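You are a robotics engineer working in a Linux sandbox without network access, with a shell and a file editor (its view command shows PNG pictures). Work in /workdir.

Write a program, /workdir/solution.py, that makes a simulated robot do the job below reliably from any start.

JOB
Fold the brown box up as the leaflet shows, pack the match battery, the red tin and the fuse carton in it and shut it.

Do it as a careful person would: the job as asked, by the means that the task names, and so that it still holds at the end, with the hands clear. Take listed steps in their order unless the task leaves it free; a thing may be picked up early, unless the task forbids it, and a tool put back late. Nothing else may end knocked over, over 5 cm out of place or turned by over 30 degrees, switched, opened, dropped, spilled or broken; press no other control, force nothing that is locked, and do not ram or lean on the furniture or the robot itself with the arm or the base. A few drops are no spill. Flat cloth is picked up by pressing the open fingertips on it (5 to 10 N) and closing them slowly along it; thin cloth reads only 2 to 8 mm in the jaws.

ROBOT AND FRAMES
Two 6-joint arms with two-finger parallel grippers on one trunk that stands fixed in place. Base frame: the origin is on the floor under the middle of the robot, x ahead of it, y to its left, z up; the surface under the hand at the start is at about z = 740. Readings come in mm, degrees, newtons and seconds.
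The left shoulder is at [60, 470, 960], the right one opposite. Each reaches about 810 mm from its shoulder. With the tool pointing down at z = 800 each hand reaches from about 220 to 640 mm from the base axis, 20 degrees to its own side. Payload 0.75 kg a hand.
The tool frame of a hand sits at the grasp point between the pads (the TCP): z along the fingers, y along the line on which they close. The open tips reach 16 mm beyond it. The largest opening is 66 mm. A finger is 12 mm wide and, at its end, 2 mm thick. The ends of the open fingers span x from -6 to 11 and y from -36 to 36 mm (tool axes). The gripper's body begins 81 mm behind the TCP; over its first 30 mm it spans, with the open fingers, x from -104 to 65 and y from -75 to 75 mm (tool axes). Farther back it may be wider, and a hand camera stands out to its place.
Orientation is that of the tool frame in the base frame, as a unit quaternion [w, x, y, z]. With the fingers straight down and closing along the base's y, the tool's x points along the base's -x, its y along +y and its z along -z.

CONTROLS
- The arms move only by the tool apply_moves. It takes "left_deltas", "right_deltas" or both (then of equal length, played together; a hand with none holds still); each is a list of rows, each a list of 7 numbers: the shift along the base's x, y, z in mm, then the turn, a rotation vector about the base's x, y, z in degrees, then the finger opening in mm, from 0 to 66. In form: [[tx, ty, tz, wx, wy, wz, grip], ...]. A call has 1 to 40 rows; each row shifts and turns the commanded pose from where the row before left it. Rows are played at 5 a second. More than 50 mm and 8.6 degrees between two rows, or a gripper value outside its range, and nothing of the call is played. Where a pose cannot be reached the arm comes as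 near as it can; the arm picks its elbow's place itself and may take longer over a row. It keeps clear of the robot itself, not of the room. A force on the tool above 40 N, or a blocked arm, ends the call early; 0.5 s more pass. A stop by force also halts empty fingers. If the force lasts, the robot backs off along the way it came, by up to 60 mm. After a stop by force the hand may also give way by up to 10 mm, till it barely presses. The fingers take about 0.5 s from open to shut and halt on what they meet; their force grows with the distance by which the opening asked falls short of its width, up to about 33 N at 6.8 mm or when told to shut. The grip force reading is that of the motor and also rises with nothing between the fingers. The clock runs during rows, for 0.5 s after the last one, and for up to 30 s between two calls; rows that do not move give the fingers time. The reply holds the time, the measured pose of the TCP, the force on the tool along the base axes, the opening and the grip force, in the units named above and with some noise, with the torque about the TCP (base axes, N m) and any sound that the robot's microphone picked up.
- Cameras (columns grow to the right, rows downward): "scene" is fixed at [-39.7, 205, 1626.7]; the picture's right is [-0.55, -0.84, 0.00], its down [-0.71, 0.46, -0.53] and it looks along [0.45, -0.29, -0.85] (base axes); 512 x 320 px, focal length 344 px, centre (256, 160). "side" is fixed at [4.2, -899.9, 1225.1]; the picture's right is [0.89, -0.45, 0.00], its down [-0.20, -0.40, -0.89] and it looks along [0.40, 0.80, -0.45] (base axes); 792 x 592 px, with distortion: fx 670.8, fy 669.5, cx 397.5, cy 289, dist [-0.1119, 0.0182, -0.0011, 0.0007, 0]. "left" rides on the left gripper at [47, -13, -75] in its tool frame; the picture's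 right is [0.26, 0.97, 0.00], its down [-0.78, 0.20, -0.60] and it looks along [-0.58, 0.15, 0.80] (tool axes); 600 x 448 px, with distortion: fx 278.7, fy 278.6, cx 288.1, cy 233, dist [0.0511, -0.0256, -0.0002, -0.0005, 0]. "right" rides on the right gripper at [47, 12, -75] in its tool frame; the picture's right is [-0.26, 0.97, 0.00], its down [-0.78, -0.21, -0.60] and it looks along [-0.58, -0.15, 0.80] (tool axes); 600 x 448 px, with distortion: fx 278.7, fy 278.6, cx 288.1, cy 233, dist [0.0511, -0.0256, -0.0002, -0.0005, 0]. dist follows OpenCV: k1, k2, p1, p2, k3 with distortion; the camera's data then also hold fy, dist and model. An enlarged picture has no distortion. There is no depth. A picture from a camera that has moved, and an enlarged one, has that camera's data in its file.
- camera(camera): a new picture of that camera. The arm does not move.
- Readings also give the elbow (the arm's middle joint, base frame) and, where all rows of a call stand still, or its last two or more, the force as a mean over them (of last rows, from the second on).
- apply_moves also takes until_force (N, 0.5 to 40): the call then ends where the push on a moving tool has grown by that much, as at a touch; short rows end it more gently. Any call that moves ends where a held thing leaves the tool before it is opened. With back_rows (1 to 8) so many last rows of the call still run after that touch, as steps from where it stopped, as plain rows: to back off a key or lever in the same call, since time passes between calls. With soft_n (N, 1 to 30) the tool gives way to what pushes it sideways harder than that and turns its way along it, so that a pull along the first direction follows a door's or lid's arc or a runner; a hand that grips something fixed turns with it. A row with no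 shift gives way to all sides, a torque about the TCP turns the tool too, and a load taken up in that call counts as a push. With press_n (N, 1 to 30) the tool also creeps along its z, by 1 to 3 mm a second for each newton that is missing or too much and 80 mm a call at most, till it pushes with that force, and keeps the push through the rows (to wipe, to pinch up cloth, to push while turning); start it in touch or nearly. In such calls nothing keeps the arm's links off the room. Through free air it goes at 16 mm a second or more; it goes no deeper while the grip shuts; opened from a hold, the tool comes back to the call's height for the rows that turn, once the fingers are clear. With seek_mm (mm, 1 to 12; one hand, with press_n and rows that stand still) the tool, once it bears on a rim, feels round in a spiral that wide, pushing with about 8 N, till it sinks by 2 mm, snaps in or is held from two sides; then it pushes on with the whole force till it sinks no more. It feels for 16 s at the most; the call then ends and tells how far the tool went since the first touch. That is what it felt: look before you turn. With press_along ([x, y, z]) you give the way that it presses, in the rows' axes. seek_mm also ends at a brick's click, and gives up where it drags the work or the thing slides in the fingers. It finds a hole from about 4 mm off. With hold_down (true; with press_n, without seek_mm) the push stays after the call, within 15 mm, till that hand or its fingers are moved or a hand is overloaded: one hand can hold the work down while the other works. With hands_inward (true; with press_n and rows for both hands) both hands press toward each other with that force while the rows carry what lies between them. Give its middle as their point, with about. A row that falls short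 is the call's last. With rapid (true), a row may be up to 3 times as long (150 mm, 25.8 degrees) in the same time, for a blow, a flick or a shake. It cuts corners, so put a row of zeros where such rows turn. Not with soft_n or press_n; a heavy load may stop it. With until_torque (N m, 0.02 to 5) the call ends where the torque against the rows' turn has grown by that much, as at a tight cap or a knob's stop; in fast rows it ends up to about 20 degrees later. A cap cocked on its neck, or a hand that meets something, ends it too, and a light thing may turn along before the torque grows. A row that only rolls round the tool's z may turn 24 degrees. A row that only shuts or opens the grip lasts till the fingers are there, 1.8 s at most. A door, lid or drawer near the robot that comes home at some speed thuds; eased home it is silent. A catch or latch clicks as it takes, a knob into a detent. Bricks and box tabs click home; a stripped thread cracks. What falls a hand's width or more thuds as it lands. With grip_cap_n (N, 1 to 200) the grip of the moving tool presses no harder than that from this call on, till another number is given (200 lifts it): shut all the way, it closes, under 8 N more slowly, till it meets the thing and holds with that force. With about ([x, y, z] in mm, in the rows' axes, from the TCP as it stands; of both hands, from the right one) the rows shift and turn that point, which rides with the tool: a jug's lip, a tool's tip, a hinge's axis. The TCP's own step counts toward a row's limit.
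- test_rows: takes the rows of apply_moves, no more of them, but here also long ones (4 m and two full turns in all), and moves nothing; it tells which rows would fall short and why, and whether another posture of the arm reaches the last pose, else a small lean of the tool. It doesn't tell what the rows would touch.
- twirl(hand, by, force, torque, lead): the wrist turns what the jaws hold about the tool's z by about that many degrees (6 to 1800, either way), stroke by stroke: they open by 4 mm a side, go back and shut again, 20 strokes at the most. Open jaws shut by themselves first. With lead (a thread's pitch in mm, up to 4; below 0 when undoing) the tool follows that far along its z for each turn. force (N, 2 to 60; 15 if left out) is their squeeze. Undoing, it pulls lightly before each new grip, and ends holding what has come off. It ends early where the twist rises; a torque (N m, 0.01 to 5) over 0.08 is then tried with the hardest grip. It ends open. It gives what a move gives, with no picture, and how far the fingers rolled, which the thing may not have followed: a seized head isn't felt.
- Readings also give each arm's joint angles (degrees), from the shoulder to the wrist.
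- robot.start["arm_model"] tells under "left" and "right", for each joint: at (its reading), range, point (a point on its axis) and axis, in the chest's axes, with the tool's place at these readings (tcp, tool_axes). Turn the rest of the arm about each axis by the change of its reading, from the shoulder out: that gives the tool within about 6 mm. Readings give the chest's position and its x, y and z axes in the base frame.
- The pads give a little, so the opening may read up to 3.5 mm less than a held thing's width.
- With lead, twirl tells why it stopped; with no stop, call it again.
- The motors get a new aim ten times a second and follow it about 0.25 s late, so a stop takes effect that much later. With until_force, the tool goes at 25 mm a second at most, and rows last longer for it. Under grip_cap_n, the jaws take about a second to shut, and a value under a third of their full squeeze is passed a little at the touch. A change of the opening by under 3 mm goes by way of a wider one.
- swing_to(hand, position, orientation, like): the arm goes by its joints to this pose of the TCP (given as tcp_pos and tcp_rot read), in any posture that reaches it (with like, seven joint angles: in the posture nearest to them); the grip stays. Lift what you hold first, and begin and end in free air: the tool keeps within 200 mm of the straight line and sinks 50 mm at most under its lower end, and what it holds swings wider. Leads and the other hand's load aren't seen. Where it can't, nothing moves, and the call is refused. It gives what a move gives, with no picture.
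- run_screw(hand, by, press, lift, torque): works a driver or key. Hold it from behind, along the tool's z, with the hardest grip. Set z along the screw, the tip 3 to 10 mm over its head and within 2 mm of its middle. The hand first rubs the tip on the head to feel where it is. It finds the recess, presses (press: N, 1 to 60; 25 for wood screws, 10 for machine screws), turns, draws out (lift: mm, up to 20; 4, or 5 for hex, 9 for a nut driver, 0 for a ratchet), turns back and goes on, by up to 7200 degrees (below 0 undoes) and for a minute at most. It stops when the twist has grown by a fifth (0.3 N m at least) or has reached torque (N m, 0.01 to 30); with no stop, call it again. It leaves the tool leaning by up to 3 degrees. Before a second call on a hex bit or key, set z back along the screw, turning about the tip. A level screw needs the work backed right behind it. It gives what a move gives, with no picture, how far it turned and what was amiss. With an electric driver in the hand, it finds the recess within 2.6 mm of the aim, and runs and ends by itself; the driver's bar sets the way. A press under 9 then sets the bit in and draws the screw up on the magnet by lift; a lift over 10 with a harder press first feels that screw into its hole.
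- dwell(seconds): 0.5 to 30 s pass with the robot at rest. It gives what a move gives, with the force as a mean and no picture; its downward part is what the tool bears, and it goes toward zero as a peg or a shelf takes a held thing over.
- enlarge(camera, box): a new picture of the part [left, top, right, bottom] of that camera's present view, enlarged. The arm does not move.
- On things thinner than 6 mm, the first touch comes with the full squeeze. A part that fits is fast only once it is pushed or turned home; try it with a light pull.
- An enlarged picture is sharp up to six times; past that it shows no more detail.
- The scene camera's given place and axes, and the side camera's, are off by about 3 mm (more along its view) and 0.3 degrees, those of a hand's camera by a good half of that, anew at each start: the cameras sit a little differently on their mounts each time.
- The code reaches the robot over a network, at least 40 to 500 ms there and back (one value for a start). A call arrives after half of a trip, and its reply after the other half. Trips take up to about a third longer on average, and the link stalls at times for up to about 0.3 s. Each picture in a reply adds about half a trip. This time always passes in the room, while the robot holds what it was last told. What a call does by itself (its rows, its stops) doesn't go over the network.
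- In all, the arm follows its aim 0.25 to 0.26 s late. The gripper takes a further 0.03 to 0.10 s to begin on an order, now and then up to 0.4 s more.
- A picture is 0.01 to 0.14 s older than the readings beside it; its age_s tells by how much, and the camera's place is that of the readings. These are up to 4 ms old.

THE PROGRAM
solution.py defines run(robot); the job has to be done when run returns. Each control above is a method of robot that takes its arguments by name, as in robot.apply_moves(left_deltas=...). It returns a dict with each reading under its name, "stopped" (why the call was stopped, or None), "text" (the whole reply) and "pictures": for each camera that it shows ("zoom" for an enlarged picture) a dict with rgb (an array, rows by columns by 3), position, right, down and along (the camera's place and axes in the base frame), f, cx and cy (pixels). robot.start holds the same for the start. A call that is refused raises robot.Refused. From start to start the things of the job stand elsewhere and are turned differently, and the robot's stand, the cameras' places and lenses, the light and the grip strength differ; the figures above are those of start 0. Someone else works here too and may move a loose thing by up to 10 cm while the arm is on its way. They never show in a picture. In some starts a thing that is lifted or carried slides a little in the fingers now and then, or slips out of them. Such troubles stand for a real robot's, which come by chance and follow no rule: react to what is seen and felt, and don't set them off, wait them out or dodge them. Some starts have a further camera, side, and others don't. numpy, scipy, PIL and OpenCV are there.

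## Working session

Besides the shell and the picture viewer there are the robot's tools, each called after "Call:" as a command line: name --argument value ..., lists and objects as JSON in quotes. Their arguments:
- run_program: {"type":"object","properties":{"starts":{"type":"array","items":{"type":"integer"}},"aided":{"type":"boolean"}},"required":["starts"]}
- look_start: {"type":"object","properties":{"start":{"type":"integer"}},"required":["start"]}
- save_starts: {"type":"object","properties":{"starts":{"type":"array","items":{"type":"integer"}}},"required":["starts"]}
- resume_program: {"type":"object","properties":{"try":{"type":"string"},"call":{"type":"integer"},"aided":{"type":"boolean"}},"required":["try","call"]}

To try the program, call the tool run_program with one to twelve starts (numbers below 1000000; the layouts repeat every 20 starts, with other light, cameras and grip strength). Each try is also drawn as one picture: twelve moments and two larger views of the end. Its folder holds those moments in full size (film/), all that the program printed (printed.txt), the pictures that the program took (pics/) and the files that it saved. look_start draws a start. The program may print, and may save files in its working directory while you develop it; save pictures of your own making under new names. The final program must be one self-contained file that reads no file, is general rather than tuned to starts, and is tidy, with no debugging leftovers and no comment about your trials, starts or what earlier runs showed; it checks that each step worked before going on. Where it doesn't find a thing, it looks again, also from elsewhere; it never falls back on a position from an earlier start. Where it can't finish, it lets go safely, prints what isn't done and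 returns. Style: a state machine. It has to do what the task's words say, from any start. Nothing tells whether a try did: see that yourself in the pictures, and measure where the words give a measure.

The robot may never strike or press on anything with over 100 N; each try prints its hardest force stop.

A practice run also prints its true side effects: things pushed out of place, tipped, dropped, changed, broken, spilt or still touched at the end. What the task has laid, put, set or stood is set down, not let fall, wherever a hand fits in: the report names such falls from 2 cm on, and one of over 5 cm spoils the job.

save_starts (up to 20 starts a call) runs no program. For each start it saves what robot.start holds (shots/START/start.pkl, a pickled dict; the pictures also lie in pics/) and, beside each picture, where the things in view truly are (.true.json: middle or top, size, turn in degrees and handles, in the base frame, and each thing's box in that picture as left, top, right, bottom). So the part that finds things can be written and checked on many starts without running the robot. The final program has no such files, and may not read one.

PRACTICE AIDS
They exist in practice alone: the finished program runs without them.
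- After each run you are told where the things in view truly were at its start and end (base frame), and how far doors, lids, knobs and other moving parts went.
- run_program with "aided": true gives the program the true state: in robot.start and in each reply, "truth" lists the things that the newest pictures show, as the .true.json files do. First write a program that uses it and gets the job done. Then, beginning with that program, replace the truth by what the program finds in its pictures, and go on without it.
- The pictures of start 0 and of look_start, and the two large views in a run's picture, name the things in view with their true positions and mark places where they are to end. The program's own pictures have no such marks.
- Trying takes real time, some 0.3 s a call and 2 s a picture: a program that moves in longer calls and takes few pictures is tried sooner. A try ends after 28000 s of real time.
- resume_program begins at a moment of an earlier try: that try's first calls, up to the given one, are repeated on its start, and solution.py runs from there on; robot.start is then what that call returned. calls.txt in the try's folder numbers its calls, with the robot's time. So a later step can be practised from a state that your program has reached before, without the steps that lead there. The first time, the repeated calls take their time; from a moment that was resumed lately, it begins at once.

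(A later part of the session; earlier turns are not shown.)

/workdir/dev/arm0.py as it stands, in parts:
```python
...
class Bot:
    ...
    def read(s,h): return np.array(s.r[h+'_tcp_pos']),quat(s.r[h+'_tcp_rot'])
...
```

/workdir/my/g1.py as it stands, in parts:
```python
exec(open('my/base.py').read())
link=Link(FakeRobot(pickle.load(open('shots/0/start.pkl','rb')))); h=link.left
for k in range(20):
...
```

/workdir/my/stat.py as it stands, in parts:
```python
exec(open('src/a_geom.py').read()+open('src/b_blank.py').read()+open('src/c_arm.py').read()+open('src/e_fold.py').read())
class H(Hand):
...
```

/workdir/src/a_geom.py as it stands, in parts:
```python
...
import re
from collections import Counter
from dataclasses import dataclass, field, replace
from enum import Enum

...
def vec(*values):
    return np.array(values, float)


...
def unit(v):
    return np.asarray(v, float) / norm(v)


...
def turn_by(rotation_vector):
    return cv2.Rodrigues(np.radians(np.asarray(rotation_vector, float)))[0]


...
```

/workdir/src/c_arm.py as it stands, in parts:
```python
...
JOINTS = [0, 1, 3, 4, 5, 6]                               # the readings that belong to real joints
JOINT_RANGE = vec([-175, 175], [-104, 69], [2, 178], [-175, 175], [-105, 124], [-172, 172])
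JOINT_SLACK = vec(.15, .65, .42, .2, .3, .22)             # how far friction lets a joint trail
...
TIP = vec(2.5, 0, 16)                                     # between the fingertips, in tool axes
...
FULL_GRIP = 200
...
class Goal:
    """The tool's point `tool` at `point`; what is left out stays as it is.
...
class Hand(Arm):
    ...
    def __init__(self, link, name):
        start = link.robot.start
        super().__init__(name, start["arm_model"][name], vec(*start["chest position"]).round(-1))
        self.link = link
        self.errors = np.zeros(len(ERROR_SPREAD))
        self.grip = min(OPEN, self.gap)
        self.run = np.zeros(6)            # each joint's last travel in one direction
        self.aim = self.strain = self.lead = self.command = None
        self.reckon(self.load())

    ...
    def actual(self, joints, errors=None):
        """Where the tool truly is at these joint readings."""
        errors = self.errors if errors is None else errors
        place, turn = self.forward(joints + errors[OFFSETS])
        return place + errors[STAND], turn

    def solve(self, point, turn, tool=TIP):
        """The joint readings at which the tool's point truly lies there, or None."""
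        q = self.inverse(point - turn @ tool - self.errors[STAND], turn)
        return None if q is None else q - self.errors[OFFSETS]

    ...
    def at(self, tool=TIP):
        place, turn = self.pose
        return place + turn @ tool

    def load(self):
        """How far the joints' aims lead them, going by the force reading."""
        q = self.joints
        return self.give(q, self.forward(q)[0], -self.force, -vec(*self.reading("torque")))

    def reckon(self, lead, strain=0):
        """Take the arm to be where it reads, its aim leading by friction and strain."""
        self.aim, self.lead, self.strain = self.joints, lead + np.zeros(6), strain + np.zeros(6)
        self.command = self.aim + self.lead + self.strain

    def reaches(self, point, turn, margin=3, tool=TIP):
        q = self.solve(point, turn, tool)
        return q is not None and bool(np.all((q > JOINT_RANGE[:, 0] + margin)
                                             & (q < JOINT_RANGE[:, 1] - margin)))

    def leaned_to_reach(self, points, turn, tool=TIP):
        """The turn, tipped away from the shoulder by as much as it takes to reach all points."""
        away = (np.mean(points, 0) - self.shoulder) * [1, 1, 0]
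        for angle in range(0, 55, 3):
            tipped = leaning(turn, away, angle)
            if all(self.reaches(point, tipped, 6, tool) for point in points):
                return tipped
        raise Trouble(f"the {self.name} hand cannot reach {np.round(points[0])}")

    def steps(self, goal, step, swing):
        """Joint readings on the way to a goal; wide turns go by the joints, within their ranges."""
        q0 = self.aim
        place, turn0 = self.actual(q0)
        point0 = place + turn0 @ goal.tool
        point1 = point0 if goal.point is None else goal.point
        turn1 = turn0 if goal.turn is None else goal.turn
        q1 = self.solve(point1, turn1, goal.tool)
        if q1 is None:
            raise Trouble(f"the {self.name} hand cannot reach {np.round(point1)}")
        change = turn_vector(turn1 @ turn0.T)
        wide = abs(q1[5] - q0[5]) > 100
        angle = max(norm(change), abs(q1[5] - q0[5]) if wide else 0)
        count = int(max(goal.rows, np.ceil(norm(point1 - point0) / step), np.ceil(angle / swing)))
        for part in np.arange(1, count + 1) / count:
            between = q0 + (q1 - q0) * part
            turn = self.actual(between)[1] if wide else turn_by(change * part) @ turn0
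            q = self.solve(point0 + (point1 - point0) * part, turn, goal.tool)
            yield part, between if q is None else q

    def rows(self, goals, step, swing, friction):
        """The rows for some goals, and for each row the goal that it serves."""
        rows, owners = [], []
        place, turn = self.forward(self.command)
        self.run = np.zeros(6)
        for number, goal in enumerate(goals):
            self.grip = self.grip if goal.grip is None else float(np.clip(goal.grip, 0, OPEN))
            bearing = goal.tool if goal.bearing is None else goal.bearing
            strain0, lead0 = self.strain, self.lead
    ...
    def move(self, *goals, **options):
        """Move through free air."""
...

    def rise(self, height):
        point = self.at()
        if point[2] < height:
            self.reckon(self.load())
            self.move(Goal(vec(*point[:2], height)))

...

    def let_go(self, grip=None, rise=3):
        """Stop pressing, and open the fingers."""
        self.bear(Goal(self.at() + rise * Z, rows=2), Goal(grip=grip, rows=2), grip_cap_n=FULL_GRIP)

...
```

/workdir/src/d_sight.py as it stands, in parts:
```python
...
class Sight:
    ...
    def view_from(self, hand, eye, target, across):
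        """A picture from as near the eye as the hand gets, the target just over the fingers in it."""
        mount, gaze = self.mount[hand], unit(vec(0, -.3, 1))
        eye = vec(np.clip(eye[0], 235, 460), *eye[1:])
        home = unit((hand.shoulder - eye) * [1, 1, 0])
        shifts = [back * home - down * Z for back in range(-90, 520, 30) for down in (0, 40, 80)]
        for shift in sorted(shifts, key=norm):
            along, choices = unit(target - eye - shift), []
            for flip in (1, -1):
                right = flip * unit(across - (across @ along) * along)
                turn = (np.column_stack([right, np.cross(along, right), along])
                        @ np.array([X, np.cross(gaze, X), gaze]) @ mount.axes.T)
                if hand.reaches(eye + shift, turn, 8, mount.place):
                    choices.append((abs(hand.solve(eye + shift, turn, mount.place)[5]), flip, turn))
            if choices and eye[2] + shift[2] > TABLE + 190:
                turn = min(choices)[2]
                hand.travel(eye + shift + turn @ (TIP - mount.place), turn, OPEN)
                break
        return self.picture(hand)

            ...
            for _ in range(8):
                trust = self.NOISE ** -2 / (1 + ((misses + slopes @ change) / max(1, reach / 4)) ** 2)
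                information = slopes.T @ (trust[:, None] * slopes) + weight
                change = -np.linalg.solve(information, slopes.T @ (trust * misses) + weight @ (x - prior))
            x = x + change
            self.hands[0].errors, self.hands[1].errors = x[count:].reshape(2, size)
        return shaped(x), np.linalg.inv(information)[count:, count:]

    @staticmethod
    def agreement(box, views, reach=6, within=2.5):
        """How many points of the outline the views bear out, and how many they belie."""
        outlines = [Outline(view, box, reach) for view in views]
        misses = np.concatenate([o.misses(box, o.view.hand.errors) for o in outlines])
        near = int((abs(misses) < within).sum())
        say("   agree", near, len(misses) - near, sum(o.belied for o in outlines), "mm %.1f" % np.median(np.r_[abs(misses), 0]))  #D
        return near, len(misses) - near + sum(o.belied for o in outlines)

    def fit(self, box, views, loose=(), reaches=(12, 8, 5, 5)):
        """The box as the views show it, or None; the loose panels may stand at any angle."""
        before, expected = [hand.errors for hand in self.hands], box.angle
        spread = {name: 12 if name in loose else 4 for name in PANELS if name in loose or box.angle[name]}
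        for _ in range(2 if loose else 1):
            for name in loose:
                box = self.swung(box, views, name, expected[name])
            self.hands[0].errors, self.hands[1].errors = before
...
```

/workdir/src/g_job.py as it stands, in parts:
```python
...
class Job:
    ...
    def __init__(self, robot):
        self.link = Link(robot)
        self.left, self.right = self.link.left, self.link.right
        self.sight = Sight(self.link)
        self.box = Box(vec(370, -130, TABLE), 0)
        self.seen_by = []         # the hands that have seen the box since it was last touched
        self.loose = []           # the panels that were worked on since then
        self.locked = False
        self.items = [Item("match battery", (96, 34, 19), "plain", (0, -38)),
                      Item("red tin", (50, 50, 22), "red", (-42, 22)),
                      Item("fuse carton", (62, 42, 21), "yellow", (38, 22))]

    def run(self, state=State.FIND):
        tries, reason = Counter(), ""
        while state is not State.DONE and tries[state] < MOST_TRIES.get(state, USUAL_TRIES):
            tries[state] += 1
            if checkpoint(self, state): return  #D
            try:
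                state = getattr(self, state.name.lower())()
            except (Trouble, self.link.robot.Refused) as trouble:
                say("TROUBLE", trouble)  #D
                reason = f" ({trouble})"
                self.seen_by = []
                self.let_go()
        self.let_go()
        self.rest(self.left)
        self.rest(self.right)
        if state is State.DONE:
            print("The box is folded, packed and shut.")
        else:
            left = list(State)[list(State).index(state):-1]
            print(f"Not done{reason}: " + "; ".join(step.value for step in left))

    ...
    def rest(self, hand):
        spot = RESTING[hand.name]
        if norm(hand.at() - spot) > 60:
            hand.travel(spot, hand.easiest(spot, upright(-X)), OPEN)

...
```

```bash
                self.box = there
                self.touched()
                drag(hand, box, there.centre, yaw, turn, 18)
                return
        raise Trouble("the box lies out of reach")

    def bring(self, station, name, hands):
        """Have the box stand at a station, seen by these hands."""
        for slack in (1, 1.5, 2):
            self.look(self.seen_by or [self.right], name)
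            if (norm(self.box.centre[:2] - station[:2]) < 14 * slack
                    and abs(self.box.yaw - station[2]) < 5 * slack):
                self.look(hands, name)
                return
            self.slide(*station)
            self.look(hands, name)
        raise Trouble("the box does not slide")

    def stand(self, name, station, enough, hold=None, squash=None, along=0):
        """Fold a panel up until it keeps at least the angle `enough`. Tells whether it does."""
        self.look(self.seen_by or [self.right], name)
        if self.box.angle[name] < enough:
            self.bring(station, name, [self.right])
            rest, crease = self.box.angle[name], Crease(self.right, self.box, name, along)
            crease.land(rest, self.confirmer(self.right, self.box))
            self.touched(name)
            if (rest >= LYING or crease.break_in()) and crease.stand_up(rest < LYING):
                self.touched(**{name: enough + 6})
                if hold:
                    crease.overbend(47, hold)
                if squash:
                    crease.squash(squash)
            crease.leave()
            self.look([self.right], name)
        return self.box.angle[name] >= enough

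    def scan_items(self, items, attempt):
        """Look for items over the whole table."""
        self.rest(self.right)
        across = about_z(25 * attempt) @ Y
        views = [self.sight.view_from(self.left, vec(x, y, TABLE + 370), vec(x + 50, y - 30, TABLE), across)
                 for x, y in ((270, 200 - 100 * attempt), (460, 200 - 100 * attempt))]
        views += self.sight.fixed_views()
        for item in items:
            item.centre = vec(430, 130, TABLE)
            score, found = search(item, views, 330, [0] if item.round else range(0, 180, 15), 4)
            item.centre, item.yaw = found.centre, found.yaw
            say("scan", item.name, "%.2f" % score, item.centre, item.yaw)  #D

    def spot(self, item, view, radius):
        """Tells whether a view shows an item within a radius of where it was, and notes its place."""
        _, found = search(item, [view], radius, [0] if item.round else range(0, 180, 10), 3)
        found.centre[2] = TABLE + CARD * self.inside(found, 0)
        score, found = search(found, [view], 12, [0] if item.round else range(-8, 9, 2), 1)
        item_note(self, found, score, view)  #D
        if score > .5:
            item.centre, item.yaw = found.centre, wrap(found.yaw, 180)
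        return score > .5

    def locate(self, item):
        for attempt in range(4):
            if attempt or item.centre is None:
                self.scan_items([item], max(0, attempt - 1))
            self.rest(self.right)
            eye = item.centre + vec(-30, 0, 260)
            if self.spot(item, self.sight.view_from(self.left, eye, item.centre, Y), 130):
                return
        raise Trouble(f"the {item.name} is not to be seen")

    def inside(self, item, margin):
        """Whether an item lies on the box's floor, by a margin clear of its walls."""
        return bool(np.all(abs(self.box.local(item.footprint)[:, :2]) < vec(101.5, 83) - margin))

    def others(self, item):
        return [other for other in self.items if other is not item and other.centre is not None]

    def move_item(self, item, turn, spot, yaw, lift):
        if not pick_up(self.left, item, turn, self.confirmer(self.left, item)):
            raise Trouble(f"the {item.name} was missed")
        if carry(self.left, item, turn, spot, yaw, lift):
            item.centre, item.yaw = spot, yaw
        else:
            item.centre = vec(*self.left.at()[:2], TABLE)
            self.locate(item)

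    def park(self, item):
        """Put an item aside, well within reach; one that lies too far to be gripped is drawn nearer."""
        hand, others = self.left, self.others(item)
        turn = grasp(hand, item, others, (0, 8, 16))
        if turn is not None:
            spot = max(PARKING, key=lambda spot: min(clearance(spot, others), 220) - norm(spot - item.centre) / 20)
            self.move_item(item, turn, spot, 0, 34)
            return
        top, home = item.centre + item.size[2] * Z, unit((hand.shoulder - item.centre) * [1, 1, 0])
        turn = hand.leaned_to_reach([top, top + 60 * Z], upright(-home))
        press_on(hand, top, turn, 16, 12, self.confirmer(hand, item))
        nearer = item.centre + home * (norm((hand.shoulder - item.centre)[:2]) - 550)
        drag(hand, item, nearer, item.yaw, turn, 12)
        item.centre = nearer

    # ------------------------------------------------------------ the states

    def find(self):
        """Find the blank, and learn each hand's errors from several pictures of it."""
        self.sight.forget()
        views = self.sight.fixed_views() + [self.sight.picture(hand) for hand in (self.left, self.right)]
        _, box = search(Box(vec(370, -130, TABLE), 0), views, 320, range(-180, 180, 4), 7)
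        views = []
        for hand in (self.left, self.right):
            self.rest(self.other(hand))
            for v, side, distance, height, spin in LEARNING_VIEWS:
                target = box.at(0, v)
                back = about_z(side) @ unit((hand.shoulder - target) * [1, 1, 0])
                views.append(self.sight.view_from(hand, target + distance * back + height * Z, target,
                                                  about_z(spin) @ box.way(0, 1)))
        found = self.sight.fit(box, views, reaches=(50, 40, 30, 20, 12, 8, 5, 5))
        keep(self, views, found, box)  #D
        if not found:
            raise Trouble("the blank is not to be seen")
        self.box, self.seen_by = found, [self.left, self.right]
        return State.MAKE_ROOM

    def make_room(self):
        self.bring(FAR_STATION, "far side", [self.right])
        if any(item.centre is None for item in self.items):
            self.scan_items(self.items, 0)
        for item in sorted(self.items, key=lambda item: norm(item.centre - self.left.shoulder)):
            if np.any(np.all(item.footprint[:, :2] < WORK_ZONE, 1)):
                self.locate(item)
                self.park(item)
                return State.MAKE_ROOM
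        return State.FAR_SIDE

    def far_side(self):
        done = self.stand("far side", FAR_STATION, 78, hold=.5, squash=163)
        return State.NEAR_SIDE if done else State.FAR_SIDE

    def near_side(self):
        done = self.stand("near side", NEAR_STATION, 78, hold=.5, squash=163)
        return State.EARS if done else State.NEAR_SIDE

    def ears(self):
        self.bring(NEAR_STATION, "front", [self.right, self.left])
        ears = [name for name in EARS if self.box.angle[name] < 70]
        if not ears:
            return State.CREASE_INNER
        self.sight.confirm(self.left, self.box)
        pin(self.left, self.box.at(0, 184, CARD), self.box.way(0, -1), 42, OPEN)
        self.touched()
        for name in ears:
            self.box.angle[name] = twist_ear(self.right, self.box, name)
        self.left.let_go()
        done = all(self.box.angle[name] >= 70 for name in EARS)
        return State.CREASE_INNER if done else State.EARS

    def crease_inner(self):
        done = self.stand("inner", NEAR_STATION, 33)
        return State.FRONT if done else State.CREASE_INNER

    def front(self):
        self.bring(FRONT_STATION, "front", [self.left, self.right])
        roll = Roll(self.link, self.box)
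        self.sight.confirm(self.right, self.box)
        pin(self.right, self.box.at(0, -35, CARD), self.box.way(0, 1), 30, 18)
        self.touched(front=50, top=30, inner=75)
        roll.push_up()
        rolled = roll.roll_over()
        self.right.let_go()
        self.right.rise(TABLE + 90)
        if rolled and roll.lock():
            self.box, self.loose = self.box.bent(front=90, top=80, inner=100), ["front"]
        self.left.let_go(20, 2)
        self.left.let_go(40, 0)
        self.left.rise(TABLE + 110)
        self.look([self.right], "front")
        return State.FAR_WING if self.box.angle["front"] > 78 else State.FRONT

    def far_wing(self):
        done = self.stand("far wing", FRONT_STATION, 80, hold=.5, squash=163)
        return State.NEAR_WING if done else State.FAR_WING

    def near_wing(self):
        done = self.stand("near wing", LID_STATION, 80, hold=.5, squash=163)
        return State.FLAP if done else State.NEAR_WING

    def flap(self):
        done = self.stand("flap", LID_STATION, 58, hold=.5)
        return State.PACK if done else State.FLAP

    def pack(self):
        self.bring(LID_STATION, "base", [self.left])
        for item in self.items:
            if not self.inside(item, 6):
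                self.locate(item)
                turn = grasp(self.left, item, self.others(item), (0, 8))
                if turn is None:
                    self.park(item)
                elif not self.inside(item, 6):
                    self.move_item(item, turn, self.box.at(*item.berth, CARD), self.box.yaw, 64)
                return State.PACK
        view = self.sight.view_from(self.left, self.box.at(-20, 20, 300), self.box.centre, self.box.way(1, 0))
        for item in self.items:
            if not self.spot(item, view, 90):
                self.locate(item)
        self.touched()
        return State.SHUT if all(self.inside(item, 6) for item in self.items) else State.PACK

    def shut(self):
        self.look([self.left, self.right], "flap")
        lid = Lid(self.link, self.box)
        if not lid.hold_box():
            raise Trouble("the side wall was missed")
        self.touched("back", "lid")
        lid.lift()
        lid.raise_from_behind()
        lid.push_back_wall()
        lid.fold_over()
        lid.release_box()
        lid.tuck()
        lid.withdraw()
        self.touched(back=88, lid=91, flap=88)
        self.look([self.left], "base")
        return State.DONE


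def run(robot):
    Job(robot).run()
E
python3 - <<'E'
s=open('/workdir/src/e_fold.py').read()
s=s.replace('''    def stand_up(self):
        """From astride a panel that stands off the table to a deep pinch on it."""
        hand, steep = self.hand, self.length * cos(44) - 4
''','''    def stand_up(self, bitten):
        """From astride a panel that stands off the table to a deep pinch on it."""
        hand, steep = self.hand, self.length * cos(44) - 4
        if bitten:
            self.let_back()
''')
open('/workdir/src/e_fold.py','w').write(s)
E
cat > src/z_dev.py <<'E'

import pickle, os, json, sys
np.set_printoptions(precision=1, suppress=True, linewidth=220)
TRUE={'left side':'far side','right side':'near side','left front ear':'far front ear','right front ear':'near front ear','left back ear':'far back ear','right back ear':'near back ear','front wall':'front','wall top':'top','inner wall':'inner','back wall':'back','lid':'lid','left lid wing':'far wing','right lid wing':'near wing','lid flap':'flap'}
OUT=open('dbg.txt','w'); DEV={'n':0,'ang':{},'job':None,'k':0,'last':{}}
def say(*a): print(*a,file=OUT,flush=True)
class Spy:
    def __init__(s,robot): s.r=robot; s.start=robot.start; s.Refused=robot.Refused; s.take(robot.start)
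    def take(s,r):
        if 'clock' in r: DEV['clock']=r['clock']
        for t in r.get('truth',[]):
            if t['name'][10:] in TRUE: DEV['ang'][TRUE[t['name'][10:]]]=t['now']
            else: DEV[t['name']]=t
    def __getattr__(s,k):
        def f(**kw):
            r=getattr(s.r,k)(**kw); DEV['n']+=1; s.take(r)
            extra=[l for l in r['text'].split('\n') if not l.startswith(('left_','right_','chest','clock','left joints','right joints','stops so far','force stops'))]
            if extra and k=='apply_moves': say('   >>',DEV['n'],' | '.join(extra)[:240])
            return r
        return f
def short(n): return ''.join(w[0] for w in n.split()) if ' ' in n else n
def state(every=False):
    if 'brown box' not in DEV: return ''
    t=DEV['brown box']; a=DEV['ang']; ch={k:v for k,v in a.items() if abs(v-(0 if every else DEV['last'].get(k,0)))>1.5}; DEV['last'].update(ch)
    return ' '.join(f'{short(k)}:{v:.0f}' for k,v in ch.items())+f" | {t['centre'][0]:.0f} {t['centre'][1]:.0f} {t['yaw']%360-180:.0f}"+(f" tilt {t['tilt']}" if t['tilt'] else '')
def note(tag,hand,tool=TIP):
    b=DEV['job'].box; say(DEV['n'],DEV.get('clock'),hand.name[0].upper(),tag,b.local(hand.at(tool)),'F',(hand.force@about_z(b.yaw)).round(),'g',hand.gap,hand.squeeze,state())
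def crease_note(s,tag):
    h=s.hand; g=h.gap; M=np.array([s.out,s.axis,Z]); z=h.pose[1][:,2]; H=s.line
    say(DEV['n'],DEV.get('clock'),' ',tag,'in',(M@(h.at(s.inner(g))-H))[::2],'out',(M@(h.at(s.outer(g))-H))[::2],'phi %.0f'%atan2(z@s.out,-z[2]),'F',(M@h.force).round(),'g',g,h.squeeze,state())
Crease.note=crease_note
def slim(v): return dict(rgb=cv2.imencode('.png',v.rgb)[1],hand=v.hand and v.hand.name,**{k:getattr(v,k,None) for k in('focal','middle','distortion','place','axes','joints')})
def keep(job,views,box,guess=None):
    DEV['k']+=1; g=guess or job.box
    pickle.dump(dict(views=[slim(v) for v in views],box=box and vars(box),guess=vars(g),loose=job.loose,errors=[h.errors for h in job.sight.hands],doubt=job.sight.doubt,truth=(DEV.get('brown box'),dict(DEV['ang']))),open(f"look{DEV['k']:02d}.pkl",'wb'))
    say(DEV['n'],DEV.get('clock'),f"LOOK {DEV['k']}",'FAILED' if not box else ' '.join(f'{short(k)}:{v:.0f}' for k,v in box.angle.items() if v)+f' | {box.centre[0]:.1f} {box.centre[1]:.1f} {box.yaw:.1f}','  TRUE',state(True))
    if guess: say('  L',job.left.errors,'\n  R',job.right.errors)
def item_note(job,it,score,view):
    t=DEV.get(it.name); DEV['k']+=1; pickle.dump(dict(views=[slim(view)],item=vars(it),errors=[h.errors for h in job.sight.hands]),open(f"item{DEV['k']:02d}.pkl",'wb'))
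    say(DEV['n'],'SPOT',DEV['k'],it.name,'%.2f'%score,it.centre,'%.0f'%wrap(it.yaw,180),*(['TRUE',t['centre'],wrap(t['yaw']+90*('batt' in it.name),180),t.get('tilt')] if t else []))
def checkpoint(job,state):
    say('=====',DEV['n'],DEV.get('clock'),state.name)
    pickle.dump(dict(state=state.name,box=vars(job.box),seen=[h.name for h in job.seen_by],loose=job.loose,items=[vars(i) for i in job.items],errors=[h.errors for h in job.sight.hands],doubt=job.sight.doubt,clear=job.link.clear_height,mount=[(job.sight.mount[h].place,job.sight.mount[h].axes) for h in job.sight.hands],cams=list(job.link.robot.start['pictures'])),open(f"cp{DEV['n']+BASE:04d}.pkl",'wb'))
    return state.name==STOP
BASE=0; STOP=None; RESUME=None
def run(robot):
    global BASE
    spy=Spy(robot); state=State.FIND
    if RESUME:
        BASE=RESUME[1]; C=pickle.load(open(f'/workdir/runs/{RESUME[0]}/cp{BASE:04d}.pkl','rb')); S=pickle.load(open(f"/workdir/runs/{RESUME[0]}/start.pkl",'rb'))
        r=spy.dwell(seconds=.5) if 'left_tcp_pos' not in robot.start else robot.start
        spy.start={**S,**{k:v for k,v in r.items() if k!='pictures'}}
    pickle.dump({k:v for k,v in spy.start.items()},open('start.pkl','wb'))
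    job=DEV['job']=Job(spy)
    if RESUME:
        state=State[C['state']]; job.box=Box(**C['box']); job.seen_by=[getattr(job,n) for n in C['seen']]; job.loose=C['loose']
        for i,d in zip(job.items,C['items']): i.centre,i.yaw=d['centre'],d['yaw']
        job.left.errors,job.right.errors=C['errors']; job.sight.doubt=C['doubt']; job.link.clear_height=C['clear']
        for h,m in zip(job.sight.hands,C['mount']): job.sight.mount[h].place,job.sight.mount[h].axes=m
    job.run(state)
E
cat > mk.sh <<'E'
# usage: sh mk.sh [STOP] [run call]
cd /workdir/src; cat a_*.py b_*.py c_*.py d_*.py e_*.py f_*.py g_*.py z_dev.py > ../solution.py; cd ..
[ -n "$1" ] && echo "STOP='$1'" >> solution.py
[ -n "$2" ] && echo "RESUME=('$2',$3)" >> solution.py
python3 -m py_compile solution.py; python3 -m pyflakes solution.py 2>/dev/null | head
E
sh mk.sh FAR_SIDE; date
```

```text
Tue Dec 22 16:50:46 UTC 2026
```

Call:
run_program --starts '[9,13]' --aided true

```text
start 9: the program crashed; ended at 29 s after 31 calls; force stops 0; side effects: none; picture: runs/066_start9/film.png
truly, at the start (base frame, mm): brown box middle [422.0, -148.0, 741.0], turned 149.0 degrees; match battery middle [602.0, 150.0, 749.0], turned 8.0 degrees; brown box inside top [421.0, -149.0, 743.0], turned 149.0 degrees; red tin middle [600.0, 40.0, 751.0], turned 56.0 degrees; fuse carton middle [468.0, 115.0, 750.0], turned -58.0 degrees; brown box right back ear middle [256.0, -179.0, 741.0], turned to 0.0 degrees (shut 90.0, open 0.0); brown box back wall middle [364.0, -244.0, 741.0], turned to -0.0 degrees (shut 90.0, open 0.0); brown box right side middle [313.0, -83.0, 741.0], turned to 0.0 degrees (shut 90.0, open 0.0); brown box right lid wing middle [208.0, -279.0, 741.0], turned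 to 0.0 degrees (shut 90.0, open 0.0); brown box right front ear middle [371.0, 14.0, 741.0], turned to -0.0 degrees (shut 90.0, open 0.0); brown box lid middle [309.0, -336.0, 741.0], turned to 0.0 degrees (shut 90.0, open 0.0); brown box left back ear middle [474.0, -309.0, 741.0], turned to 0.0 degrees (shut 90.0, open 0.0); brown box front wall middle [480.0, -52.0, 741.0], turned to -0.0 degrees (shut 90.0, open 0.0); brown box left side middle [531.0, -213.0, 741.0], turned to 0.0 degrees (shut 90.0, open 0.0); brown box left lid wing middle [408.0, -399.0, 741.0], turned to 0.0 degrees (shut 90.0, open 0.0); brown box wall top middle [495.0, -27.0, 741.0], turned to -0.0 degrees (shut 90.0, open 0.0)
truly, at the end (base frame, mm): brown box middle [422.0, -148.0, 741.0], turned 149.0 degrees; match battery middle [602.0, 150.0, 749.0], turned 8.0 degrees; brown box inside top [421.0, -149.0, 743.0], turned 149.0 degrees; red tin middle [600.0, 40.0, 751.0], turned 56.0 degrees; fuse carton middle [468.0, 115.0, 750.0], turned -58.0 degrees; brown box right back ear middle [256.0, -179.0, 741.0], turned to 0.0 degrees (shut 90.0, open 0.0); brown box right side middle [313.0, -83.0, 741.0], turned to 0.0 degrees (shut 90.0, open 0.0); brown box lid flap middle [257.0, -424.0, 741.0], turned to 0.0 degrees (shut 90.0, open 0.0); brown box back wall middle [364.0, -244.0, 741.0], turned to -0.0 degrees (shut 90.0, open 0.0); brown box right lid wing middle [208.0, -279.0, 741.0], turned to 0.0 degrees (shut 90.0, open 0.0); brown box left lid wing middle [408.0, -399.0, 741.0], turned to 0.0 degrees (shut 90.0, open 0.0); brown box lid middle [309.0, -336.0, 741.0], turned to 0.0 degrees (shut 90.0, open 0.0); brown box right front ear middle [371.0, 14.0, 741.0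], turned to -0.0 degrees (shut 90.0, open 0.0); brown box front wall middle [480.0, -52.0, 741.0], turned to -0.0 degrees (shut 90.0, open 0.0); brown box left back ear middle [474.0, -309.0, 741.0], turned to 0.0 degrees (shut 90.0, open 0.0); brown box wall top middle [495.0, -27.0, 741.0], turned to -0.0 degrees (shut 90.0, open 0.0)
truly, parts that move: brown box right back ear turns from 90 (shut) to 0 (open) degrees: 0 at the start, 0 to 0 on the way, 0 at the end; brown box back wall turns from 90 (shut) to 0 (open) degrees: -0 at the start, -0 to -0 on the way, -0 at the end; brown box right side turns from 90 (shut) to 0 (open) degrees: 0 at the start, 0 to 0 on the way, 0 at the end; brown box right lid wing turns from 90 (shut) to 0 (open) degrees: 0 at the start, 0 to 0 on the way, 0 at the end; brown box right front ear turns from 90 (shut) to 0 (open) degrees: -0 at the start, -0 to -0 on the way, -0 at the end; brown box lid turns from 90 (shut) to 0 (open) degrees: 0 at the start, 0 to 0 on the way, 0 at the end; brown box left back ear turns from 90 (shut) to 0 (open) degrees: 0 at the start, 0 to 0 on the way, 0 at the end; brown box front wall turns from 90 (shut) to 0 (open) degrees: -0 at the start, -0 to -0 on the way, -0 at the end
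Traceback (most recent call last):
  File "solution.py", line 1778, in run
    job.run(state)
    ~~~~~~~^^^^^^^
  File "solution.py", line 1426, in run
    self.rest(self.left)
    ~~~~~~~~~^^^^^^^^^^^
  File "solution.py", line 1445, in rest
    hand.travel(spot, hand.easiest(spot, upright(-X)), OPEN)
    ~~~~~~~~~~~^^^^^^^^^^^^^^^^^^^^^^^^^^^^^^^^^^^^^^^^^^^^^
  File "solution.py", line 499, in travel
    self.move(*goals, step=40, swing=8, grip_cap_n=FULL_GRIP)
    ~~~~~~~~~^^^^^^^^^^^^^^^^^^^^^^^^^^^^^^^^^^^^^^^^^^^^^^^^
  File "solution.py", line 466, in move
    done = self.push(*goals, friction=True, **options)
  File "solution.py", line 449, in push
    rows, owners = self.rows(goals, step, swing, friction)
                   ~~~~~~~~~^^^^^^^^^^^^^^^^^^^^^^^^^^^^^^
  File "solution.py", line 421, in rows
    for part, aim in list(self.steps(goal, step, swing)):
                     ~~~~^^^^^^^^^^^^^^^^^^^^^^^^^^^^^^^
  File "solution.py", line 401, in steps
    raise Trouble(f"the {self.name} hand cannot reach {np.round(point1)}")
<run_path>.Trouble: the left hand cannot reach [ 286. -167.  930.]

start 13: the program crashed; ended at 63 s after 40 calls; force stops 0; side effects: none; picture: runs/066_start13/film.png
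truly, at the start (base frame, mm): brown box middle [311.0, -270.0, 741.0], turned -180.0 degrees; match battery middle [381.0, 145.0, 749.0], turned 28.0 degrees; brown box inside top [311.0, -272.0, 743.0], turned -180.0 degrees; red tin middle [346.0, 19.0, 751.0], turned -180.0 degrees; fuse carton middle [515.0, -48.0, 750.0], turned 100.0 degrees; brown box left back ear middle [438.0, -382.0, 741.0], turned to 0.0 degrees (shut 90.0, open 0.0); brown box left side middle [438.0, -270.0, 741.0], turned to 0.0 degrees (shut 90.0, open 0.0); brown box back wall middle [311.0, -383.0, 741.0], turned to -0.0 degrees (shut 90.0, open 0.0); brown box inner wall middle [310.0, -101.0, 741.0], turned to -0.0 degrees (shut 90.0, open 0.0); brown box left lid wing middle [428.0, -493.0, 741.0], turned to 0.0 degrees (shut 90.0, open 0.0); brown box wall top middle [310.0, -129.0, 741.0], turned to -0.0 degrees (shut 90.0, open 0.0); leaflet middle [700.0, -315.0, 873.0], turned -83.0 degrees; brown box left front ear middle [438.0, -157.0, 741.0], turned to -0.0 degrees (shut 90.0, open 0.0); brown box lid middle [312.0, -490.0, 741.0], turned to 0.0 degrees (shut 90.0, open 0.0); brown box front wall middle [311.0, -158.0, 741.0], turned to -0.0 degrees (shut 90.0, open 0.0); brown box right front ear middle [184.0, -158.0, 741.0], turned to -0.0 degrees (shut 90.0, open 0.0)
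truly, at the end (base frame, mm): brown box middle [311.0, -270.0, 741.0], turned -180.0 degrees; match battery middle [381.0, 145.0, 749.0], turned 28.0 degrees; brown box inside top [311.0, -272.0, 743.0], turned -180.0 degrees; red tin middle [346.0, 19.0, 751.0], turned -180.0 degrees; fuse carton middle [515.0, -48.0, 750.0], turned 100.0 degrees; brown box inner wall middle [310.0, -101.0, 741.0], turned to -0.0 degrees (shut 90.0, open 0.0); brown box wall top middle [310.0, -129.0, 741.0], turned to -0.0 degrees (shut 90.0, open 0.0); brown box front wall middle [311.0, -158.0, 741.0], turned to -0.0 degrees (shut 90.0, open 0.0); brown box left front ear middle [438.0, -157.0, 741.0], turned to -0.0 degrees (shut 90.0, open 0.0); brown box lid middle [312.0, -490.0, 741.0], turned to 0.0 degrees (shut 90.0, open 0.0); brown box back wall middle [311.0, -383.0, 741.0], turned to -0.0 degrees (shut 90.0, open 0.0); brown box right front ear middle [184.0, -158.0, 741.0], turned to -0.0 degrees (shut 90.0, open 0.0); brown box right lid wing middle [195.0, -493.0, 741.0], turned to 0.0 degrees (shut 90.0, open 0.0); brown box left side middle [438.0, -270.0, 741.0], turned to 0.0 degrees (shut 90.0, open 0.0); brown box lid flap middle [312.0, -592.0, 741.0], turned to 0.0 degrees (shut 90.0, open 0.0); brown box right back ear middle [184.0, -383.0, 741.0], turned to 0.0 degrees (shut 90.0, open 0.0)
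truly, parts that move: brown box left back ear turns from 90 (shut) to 0 (open) degrees: 0 at the start, 0 to 0 on the way, 0 at the end; brown box left side turns from 90 (shut) to 0 (open) degrees: 0 at the start, 0 to 0 on the way, 0 at the end; brown box back wall turns from 90 (shut) to 0 (open) degrees: -0 at the start, -0 to -0 on the way, -0 at the end; brown box inner wall turns from 90 (shut) to 0 (open) degrees: -0 at the start, -0 to -0 on the way, -0 at the end; brown box left lid wing turns from 90 (shut) to 0 (open) degrees: 0 at the start, 0 to 0 on the way, 0 at the end; brown box wall top turns from 90 (shut) to 0 (open) degrees: -0 at the start, -0 to -0 on the way, -0 at the end; brown box left front ear turns from 90 (shut) to 0 (open) degrees: -0 at the start, -0 to -0 on the way, -0 at the end; brown box lid turns from 90 (shut) to 0 (open) degrees: 0 at the start, 0 to 0 on the way, 0 at the end
Traceback (most recent call last):
  File "solution.py", line 1778, in run
    job.run(state)
    ~~~~~~~^^^^^^^
  File "solution.py", line 1426, in run
    self.rest(self.left)
    ~~~~~~~~~^^^^^^^^^^^
  File "solution.py", line 1445, in rest
    hand.travel(spot, hand.easiest(spot, upright(-X)), OPEN)
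    ~~~~~~~~~~~^^^^^^^^^^^^^^^^^^^^^^^^^^^^^^^^^^^^^^^^^^^^^
  File "solution.py", line 499, in travel
    self.move(*goals, step=40, swing=8, grip_cap_n=FULL_GRIP)
    ~~~~~~~~~^^^^^^^^^^^^^^^^^^^^^^^^^^^^^^^^^^^^^^^^^^^^^^^^
  File "solution.py", line 466, in move
    done = self.push(*goals, friction=True, **options)
  File "solution.py", line 449, in push
    rows, owners = self.rows(goals, step, swing, friction)
                   ~~~~~~~~~^^^^^^^^^^^^^^^^^^^^^^^^^^^^^^
  File "solution.py", line 421, in rows
    for part, aim in list(self.steps(goal, step, swing)):
                     ~~~~^^^^^^^^^^^^^^^^^^^^^^^^^^^^^^^
  File "solution.py", line 401, in steps
    raise Trouble(f"the {self.name} hand cannot reach {np.round(point1)}")
<run_path>.Trouble: the left hand cannot reach [ 356. -117.  930.]
```

```bash
cd /workdir; python3 - <<'E'
s=open('src/c_arm.py').read()
a=s.index('    def rise(self'); b=s.index('    def let_go(')
s=s[:a]+'''    def over(self, height):
        """The goal of rising to a height, and of drawing in as far as it takes to reach that."""
        place, turn = self.actual(self.aim)
        point, home = vec(*(place + turn @ TIP)[:2], height), unit((self.shoulder - place) * [1, 1, 0])
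        back = next((back for back in range(0, 100, 5) if self.reaches(point + back * home, turn, 0)), 0)
        return Goal(point + back * home)

    def rise(self, height):
        if self.at()[2] < height:
            self.reckon(self.load())
            self.move(self.over(height))

    def travel(self, point, turn, grip=None, tool=TIP):
        """Go up, across and down to a point."""
        clear = self.link.clear_height
        goals = [self.over(clear)] if self.at()[2] < clear - 15 else []
        goals += [Goal(vec(*point[:2], max(clear, point[2])), turn, grip, tool=tool), Goal(point, tool=tool)]
        self.move(*goals, step=40, swing=8, grip_cap_n=FULL_GRIP)

'''+s[b:]
open('src/c_arm.py','w').write(s)
E
cat > d.sh <<'E'
# usage: sh d.sh [pattern of run dir] 
for d in $(ls -d runs/${1:-$(ls runs | tail -1 | cut -c1-3)}*); do echo "#### $d"; cut -c1-${W:-210} $d/dbg.txt; done
E
sh d.sh
```

```text
#### runs/066_start13
===== 0 0.0 FIND
   >> 8 left hand out of reach, approached as far as the arm can: row 15 (row 15: the arm is stretched; short by 2.0 mm and 8.0 degrees)
TROUBLE the left hand cannot reach [ 356. -117.  982.]
===== 20 54.9 FIND
TROUBLE the left hand cannot reach [ 356. -117.  953.]
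===== 24 54.9 FIND
TROUBLE the left hand cannot reach [ 356. -117.  953.]
===== 28 54.9 FIND
TROUBLE the left hand cannot reach [ 356. -117.  953.]
===== 32 54.9 FIND
TROUBLE the left hand cannot reach [ 356. -117.  953.]
===== 36 54.9 FIND
TROUBLE the left hand cannot reach [ 356. -117.  953.]
#### runs/066_start9
===== 0 0.0 FIND
   >> 10 left hand out of reach, approached as far as the arm can: row 27 (row 27: the arm is stretched; short by 3.0 mm and 2.0 degrees)
TROUBLE the left hand cannot reach [ 286. -167.  937.]
===== 11 19.9 FIND
TROUBLE the left hand cannot reach [ 286. -167.  980.]
===== 15 19.9 FIND
TROUBLE the left hand cannot reach [ 286. -167.  980.]
===== 19 19.9 FIND
TROUBLE the left hand cannot reach [ 286. -167.  980.]
===== 23 19.9 FIND
TROUBLE the left hand cannot reach [ 286. -167.  980.]
===== 27 19.9 FIND
TROUBLE the left hand cannot reach [ 286. -167.  980.]
```

```bash
cd /workdir; python3 - <<'E'
s=open('src/c_arm.py').read()
a=s.index('        for part in np.arange(1, count + 1) / count:\n            between'); b=s.index('    def rows(self')
s=s[:a]+'''        parts = np.arange(1, count + 1) / count
        by_joints = q0 + (q1 - q0) * parts[:, None]
        straight = [self.solve(point0 + (point1 - point0) * part,
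                               self.actual(q)[1] if wide else turn_by(change * part) @ turn0, goal.tool)
                    for part, q in zip(parts, by_joints)]
        margin = min(2, self.leeway(q0), self.leeway(q1)) - 1
        return zip(parts, straight if all(self.leeway(q) > margin for q in straight) else by_joints)

'''+s[b:]
s=s.replace('"""Joint readings on the way to a goal; wide turns go by the joints, within their ranges."""','"""Joint readings on the way to a goal: a straight way, where the joints\' ranges allow it."""')
s=s.replace("in list(self.steps(goal, step, swing)):","in self.steps(goal, step, swing):")
a=s.index('    def reaches(self'); b=s.index('    def leaned_to_reach')
s=s[:a]+'''    @staticmethod
    def leeway(q):
        """How far the joints are from the ends of their ranges, and the elbow from straight."""
        return -np.inf if q is None else min(*(q - JOINT_RANGE[:, 0]), *(JOINT_RANGE[:, 1] - q))

    def reaches(self, point, turn, margin=3, tool=TIP):
        return self.leeway(self.solve(point, turn, tool)) > margin

'''+s[b:]
s=s.replace("[-104, 69], [2, 178]","[-104, 69], [22, 178]")
open('src/c_arm.py','w').write(s)
s=open('src/d_sight.py').read()
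s=s.replace("eye = vec(np.clip(eye[0], 235, 460), *eye[1:])","eye = vec(np.clip(eye[0], 235, 460), hand.sign * min(hand.sign * eye[1], 40), eye[2])")
open('src/d_sight.py','w').write(s)
s=open('src/g_job.py').read()
s=s.replace('''        self.let_go()
        self.rest(self.left)
        self.rest(self.right)
        if state''','''        with suppress(Trouble):
            self.let_go()
            self.rest(self.left)
            self.rest(self.right)
        if state''').replace('''                self.seen_by = []
                self.let_go()
''','''                self.seen_by = []
                with suppress(Trouble):
                    self.let_go()
''')
open('src/g_job.py','w').write(s)
s=open('src/a_geom.py').read().replace("from collections import Counter\n","from collections import Counter\nfrom contextlib import suppress\n"); open('src/a_geom.py','w').write(s)
import pickle
S=pickle.load(open('shots/0/start.pkl','rb')); print(S['arm_model']['left']['range'])
E
sh mk.sh FAR_SIDE
```

```text
[[-175.0, 175.0], [-104.0, 70.0], [0.0, 0.0], [2.0, 178.0], [-175.0, 175.0], [-105.0, 126.0], [-175.0, 175.0]]
```

Call:
run_program --starts '[9,13]' --aided true

```text
start 9: the program ran to its end; ended at 1062 s after 557 calls; force stops 0; side effects: none; picture: runs/067_start9/film.png
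truly, at the start (base frame, mm): brown box middle [422.0, -148.0, 741.0], turned 149.0 degrees; match battery middle [602.0, 150.0, 749.0], turned 8.0 degrees; brown box inside top [421.0, -149.0, 743.0], turned 149.0 degrees; red tin middle [600.0, 40.0, 751.0], turned 56.0 degrees; fuse carton middle [468.0, 115.0, 750.0], turned -58.0 degrees; brown box right back ear middle [256.0, -179.0, 741.0], turned to 0.0 degrees (shut 90.0, open 0.0); brown box back wall middle [364.0, -244.0, 741.0], turned to -0.0 degrees (shut 90.0, open 0.0); brown box right side middle [313.0, -83.0, 741.0], turned to 0.0 degrees (shut 90.0, open 0.0); brown box right lid wing middle [208.0, -279.0, 741.0], turned to 0.0 degrees (shut 90.0, open 0.0); brown box right front ear middle [371.0, 14.0, 741.0], turned to -0.0 degrees (shut 90.0, open 0.0); brown box lid middle [309.0, -336.0, 741.0], turned to 0.0 degrees (shut 90.0, open 0.0); brown box left back ear middle [474.0, -309.0, 741.0], turned to 0.0 degrees (shut 90.0, open 0.0); brown box front wall middle [480.0, -52.0, 741.0], turned to -0.0 degrees (shut 90.0, open 0.0); brown box left side middle [531.0, -213.0, 741.0], turned to 0.0 degrees (shut 90.0, open 0.0); brown box left lid wing middle [408.0, -399.0, 741.0], turned to 0.0 degrees (shut 90.0, open 0.0); brown box wall top middle [495.0, -27.0, 741.0], turned to -0.0 degrees (shut 90.0, open 0.0)
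truly, at the end (base frame, mm): brown box middle [347.0, -196.0, 741.0], turned 169.0 degrees; match battery middle [602.0, 150.0, 749.0], turned 8.0 degrees; brown box inside top [346.0, -197.0, 743.0], turned 169.0 degrees; red tin middle [600.0, 40.0, 751.0], turned 56.0 degrees; fuse carton middle [468.0, 115.0, 750.0], turned -58.0 degrees; brown box lid flap middle [283.0, -511.0, 742.0], turned to 0.0 degrees (shut 90.0, open 0.0); brown box lid middle [303.0, -411.0, 741.0], turned to -0.0 degrees (shut 90.0, open 0.0); brown box left lid wing middle [417.0, -437.0, 742.0], turned to 0.0 degrees (shut 90.0, open 0.0); brown box right lid wing middle [188.0, -391.0, 741.0], turned to -0.0 degrees (shut 90.0, open 0.0); brown box back wall middle [324.0, -306.0, 741.0], turned to 0.0 degrees (shut 90.0, open 0.0); brown box left back ear middle [449.0, -330.0, 742.0], turned to 0.3 degrees (shut 90.0, open 0.0); brown box right back ear middle [200.0, -280.0, 742.0], turned to 0.2 degrees (shut 90.0, open 0.0); brown box left side middle [471.0, -221.0, 742.0], turned to 0.3 degrees (shut 90.0, open 0.0); brown box right side middle [222.0, -170.0, 742.0], turned to 0.2 degrees (shut 90.0, open 0.0); brown box inner wall middle [380.0, -29.0, 742.0], turned to -0.0 degrees (shut 90.0, open 0.0); brown box front wall middle [369.0, -86.0, 742.0], turned to 0.2 degrees (shut 90.0, open 0.0)
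truly, parts that move: brown box right back ear turns from 90 (shut) to 0 (open) degrees: 0 at the start, 0 to 0.3 on the way, 0.2 at the end; brown box back wall turns from 90 (shut) to 0 (open) degrees: -0 at the start, -0 to 0.3 on the way, 0 at the end; brown box right side turns from 90 (shut) to 0 (open) degrees: 0 at the start, 0 to 0.3 on the way, 0.2 at the end; brown box right lid wing turns from 90 (shut) to 0 (open) degrees: 0 at the start, 0 to 0 on the way, -0 at the end; brown box right front ear turns from 90 (shut) to 0 (open) degrees: -0 at the start, -0 to 0.3 on the way, 0.2 at the end; brown box lid turns from 90 (shut) to 0 (open) degrees: 0 at the start, -0.3 to 0 on the way, -0 at the end; brown box left back ear turns from 90 (shut) to 0 (open) degrees: 0 at the start, 0 to 0.3 on the way, 0.3 at the end; brown box front wall turns from 90 (shut) to 0 (open) degrees: -0 at the start, -0 to 0.3 on the way, 0.2 at the end
Not done (the box does not slide): make room for folding; raise the far side wall; raise the near side wall; turn the four ears in; crease the inner wall; roll the front wall over and lock it; raise the far wing; raise the near wing; raise the flap; pack the battery, the tin and the carton; shut the lid

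start 13: the program ran to its end; ended at 505 s after 189 calls; force stops 1, the hardest at 40 N; side effects: none; picture: runs/067_start13/film.png
truly, at the start (base frame, mm): brown box middle [311.0, -270.0, 741.0], turned -180.0 degrees; match battery middle [381.0, 145.0, 749.0], turned 28.0 degrees; brown box inside top [311.0, -272.0, 743.0], turned -180.0 degrees; red tin middle [346.0, 19.0, 751.0], turned -180.0 degrees; fuse carton middle [515.0, -48.0, 750.0], turned 100.0 degrees; brown box left back ear middle [438.0, -382.0, 741.0], turned to 0.0 degrees (shut 90.0, open 0.0); brown box left side middle [438.0, -270.0, 741.0], turned to 0.0 degrees (shut 90.0, open 0.0); brown box back wall middle [311.0, -383.0, 741.0], turned to -0.0 degrees (shut 90.0, open 0.0); brown box inner wall middle [310.0, -101.0, 741.0], turned to -0.0 degrees (shut 90.0, open 0.0); brown box left lid wing middle [428.0, -493.0, 741.0], turned to 0.0 degrees (shut 90.0, open 0.0); brown box wall top middle [310.0, -129.0, 741.0], turned to -0.0 degrees (shut 90.0, open 0.0); leaflet middle [700.0, -315.0, 873.0], turned -83.0 degrees; brown box left front ear middle [438.0, -157.0, 741.0], turned to -0.0 degrees (shut 90.0, open 0.0); brown box lid middle [312.0, -490.0, 741.0], turned to 0.0 degrees (shut 90.0, open 0.0); brown box front wall middle [311.0, -158.0, 741.0], turned to -0.0 degrees (shut 90.0, open 0.0); brown box right front ear middle [184.0, -158.0, 741.0], turned to -0.0 degrees (shut 90.0, open 0.0)
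truly, at the end (base frame, mm): brown box middle [330.0, -212.0, 742.0], turned 179.0 degrees; match battery middle [378.0, 263.0, 749.0], turned 88.0 degrees; brown box inside top [330.0, -214.0, 743.0], turned 179.0 degrees; red tin middle [530.0, 262.0, 751.0], turned 180.0 degrees; fuse carton middle [515.0, -48.0, 750.0], turned 100.0 degrees; brown box lid middle [328.0, -431.0, 741.0], turned to 0.0 degrees (shut 90.0, open 0.0); brown box lid flap middle [327.0, -534.0, 742.0], turned to 0.0 degrees (shut 90.0, open 0.0); brown box right lid wing middle [211.0, -433.0, 742.0], turned to 0.0 degrees (shut 90.0, open 0.0); brown box back wall middle [329.0, -324.0, 742.0], turned to -0.0 degrees (shut 90.0, open 0.0); brown box left lid wing middle [445.0, -436.0, 742.0], turned to 0.0 degrees (shut 90.0, open 0.0); brown box right back ear middle [202.0, -323.0, 742.0], turned to 0.2 degrees (shut 90.0, open 0.0); brown box left back ear middle [456.0, -325.0, 742.0], turned to 0.4 degrees (shut 90.0, open 0.0); brown box right side middle [203.0, -211.0, 742.0], turned to 0.2 degrees (shut 90.0, open 0.0); brown box left side middle [457.0, -213.0, 742.0], turned to 0.4 degrees (shut 90.0, open 0.0); brown box front wall middle [331.0, -100.0, 742.0], turned to 0.2 degrees (shut 90.0, open 0.0); brown box inner wall middle [332.0, -43.0, 742.0], turned to -0.0 degrees (shut 90.0, open 0.0)
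truly, parts that move: brown box left back ear turns from 90 (shut) to 0 (open) degrees: 0 at the start, 0 to 0.4 on the way, 0.4 at the end; brown box left side turns from 90 (shut) to 0 (open) degrees: 0 at the start, 0 to 0.4 on the way, 0.4 at the end; brown box back wall turns from 90 (shut) to 0 (open) degrees: -0 at the start, -0 to 0.1 on the way, -0 at the end; brown box inner wall turns from 90 (shut) to 0 (open) degrees: -0 at the start, -0 to -0 on the way, -0 at the end; brown box left lid wing turns from 90 (shut) to 0 (open) degrees: 0 at the start, 0 to 0 on the way, 0 at the end; brown box wall top turns from 90 (shut) to 0 (open) degrees: -0 at the start, -0 to -0 on the way, -0 at the end; brown box left front ear turns from 90 (shut) to 0 (open) degrees: -0 at the start, -0 to 0.1 on the way, 0.1 at the end; brown box lid turns from 90 (shut) to 0 (open) degrees: 0 at the start, -0.1 to 0 on the way, 0 at the end
Not done (the left hand cannot reach [517. -44. 761.]): make room for folding; raise the far side wall; raise the near side wall; turn the four ears in; crease the inner wall; roll the front wall over and lock it; raise the far wing; raise the near wing; raise the flap; pack the battery, the tin and the carton; shut the lid
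```

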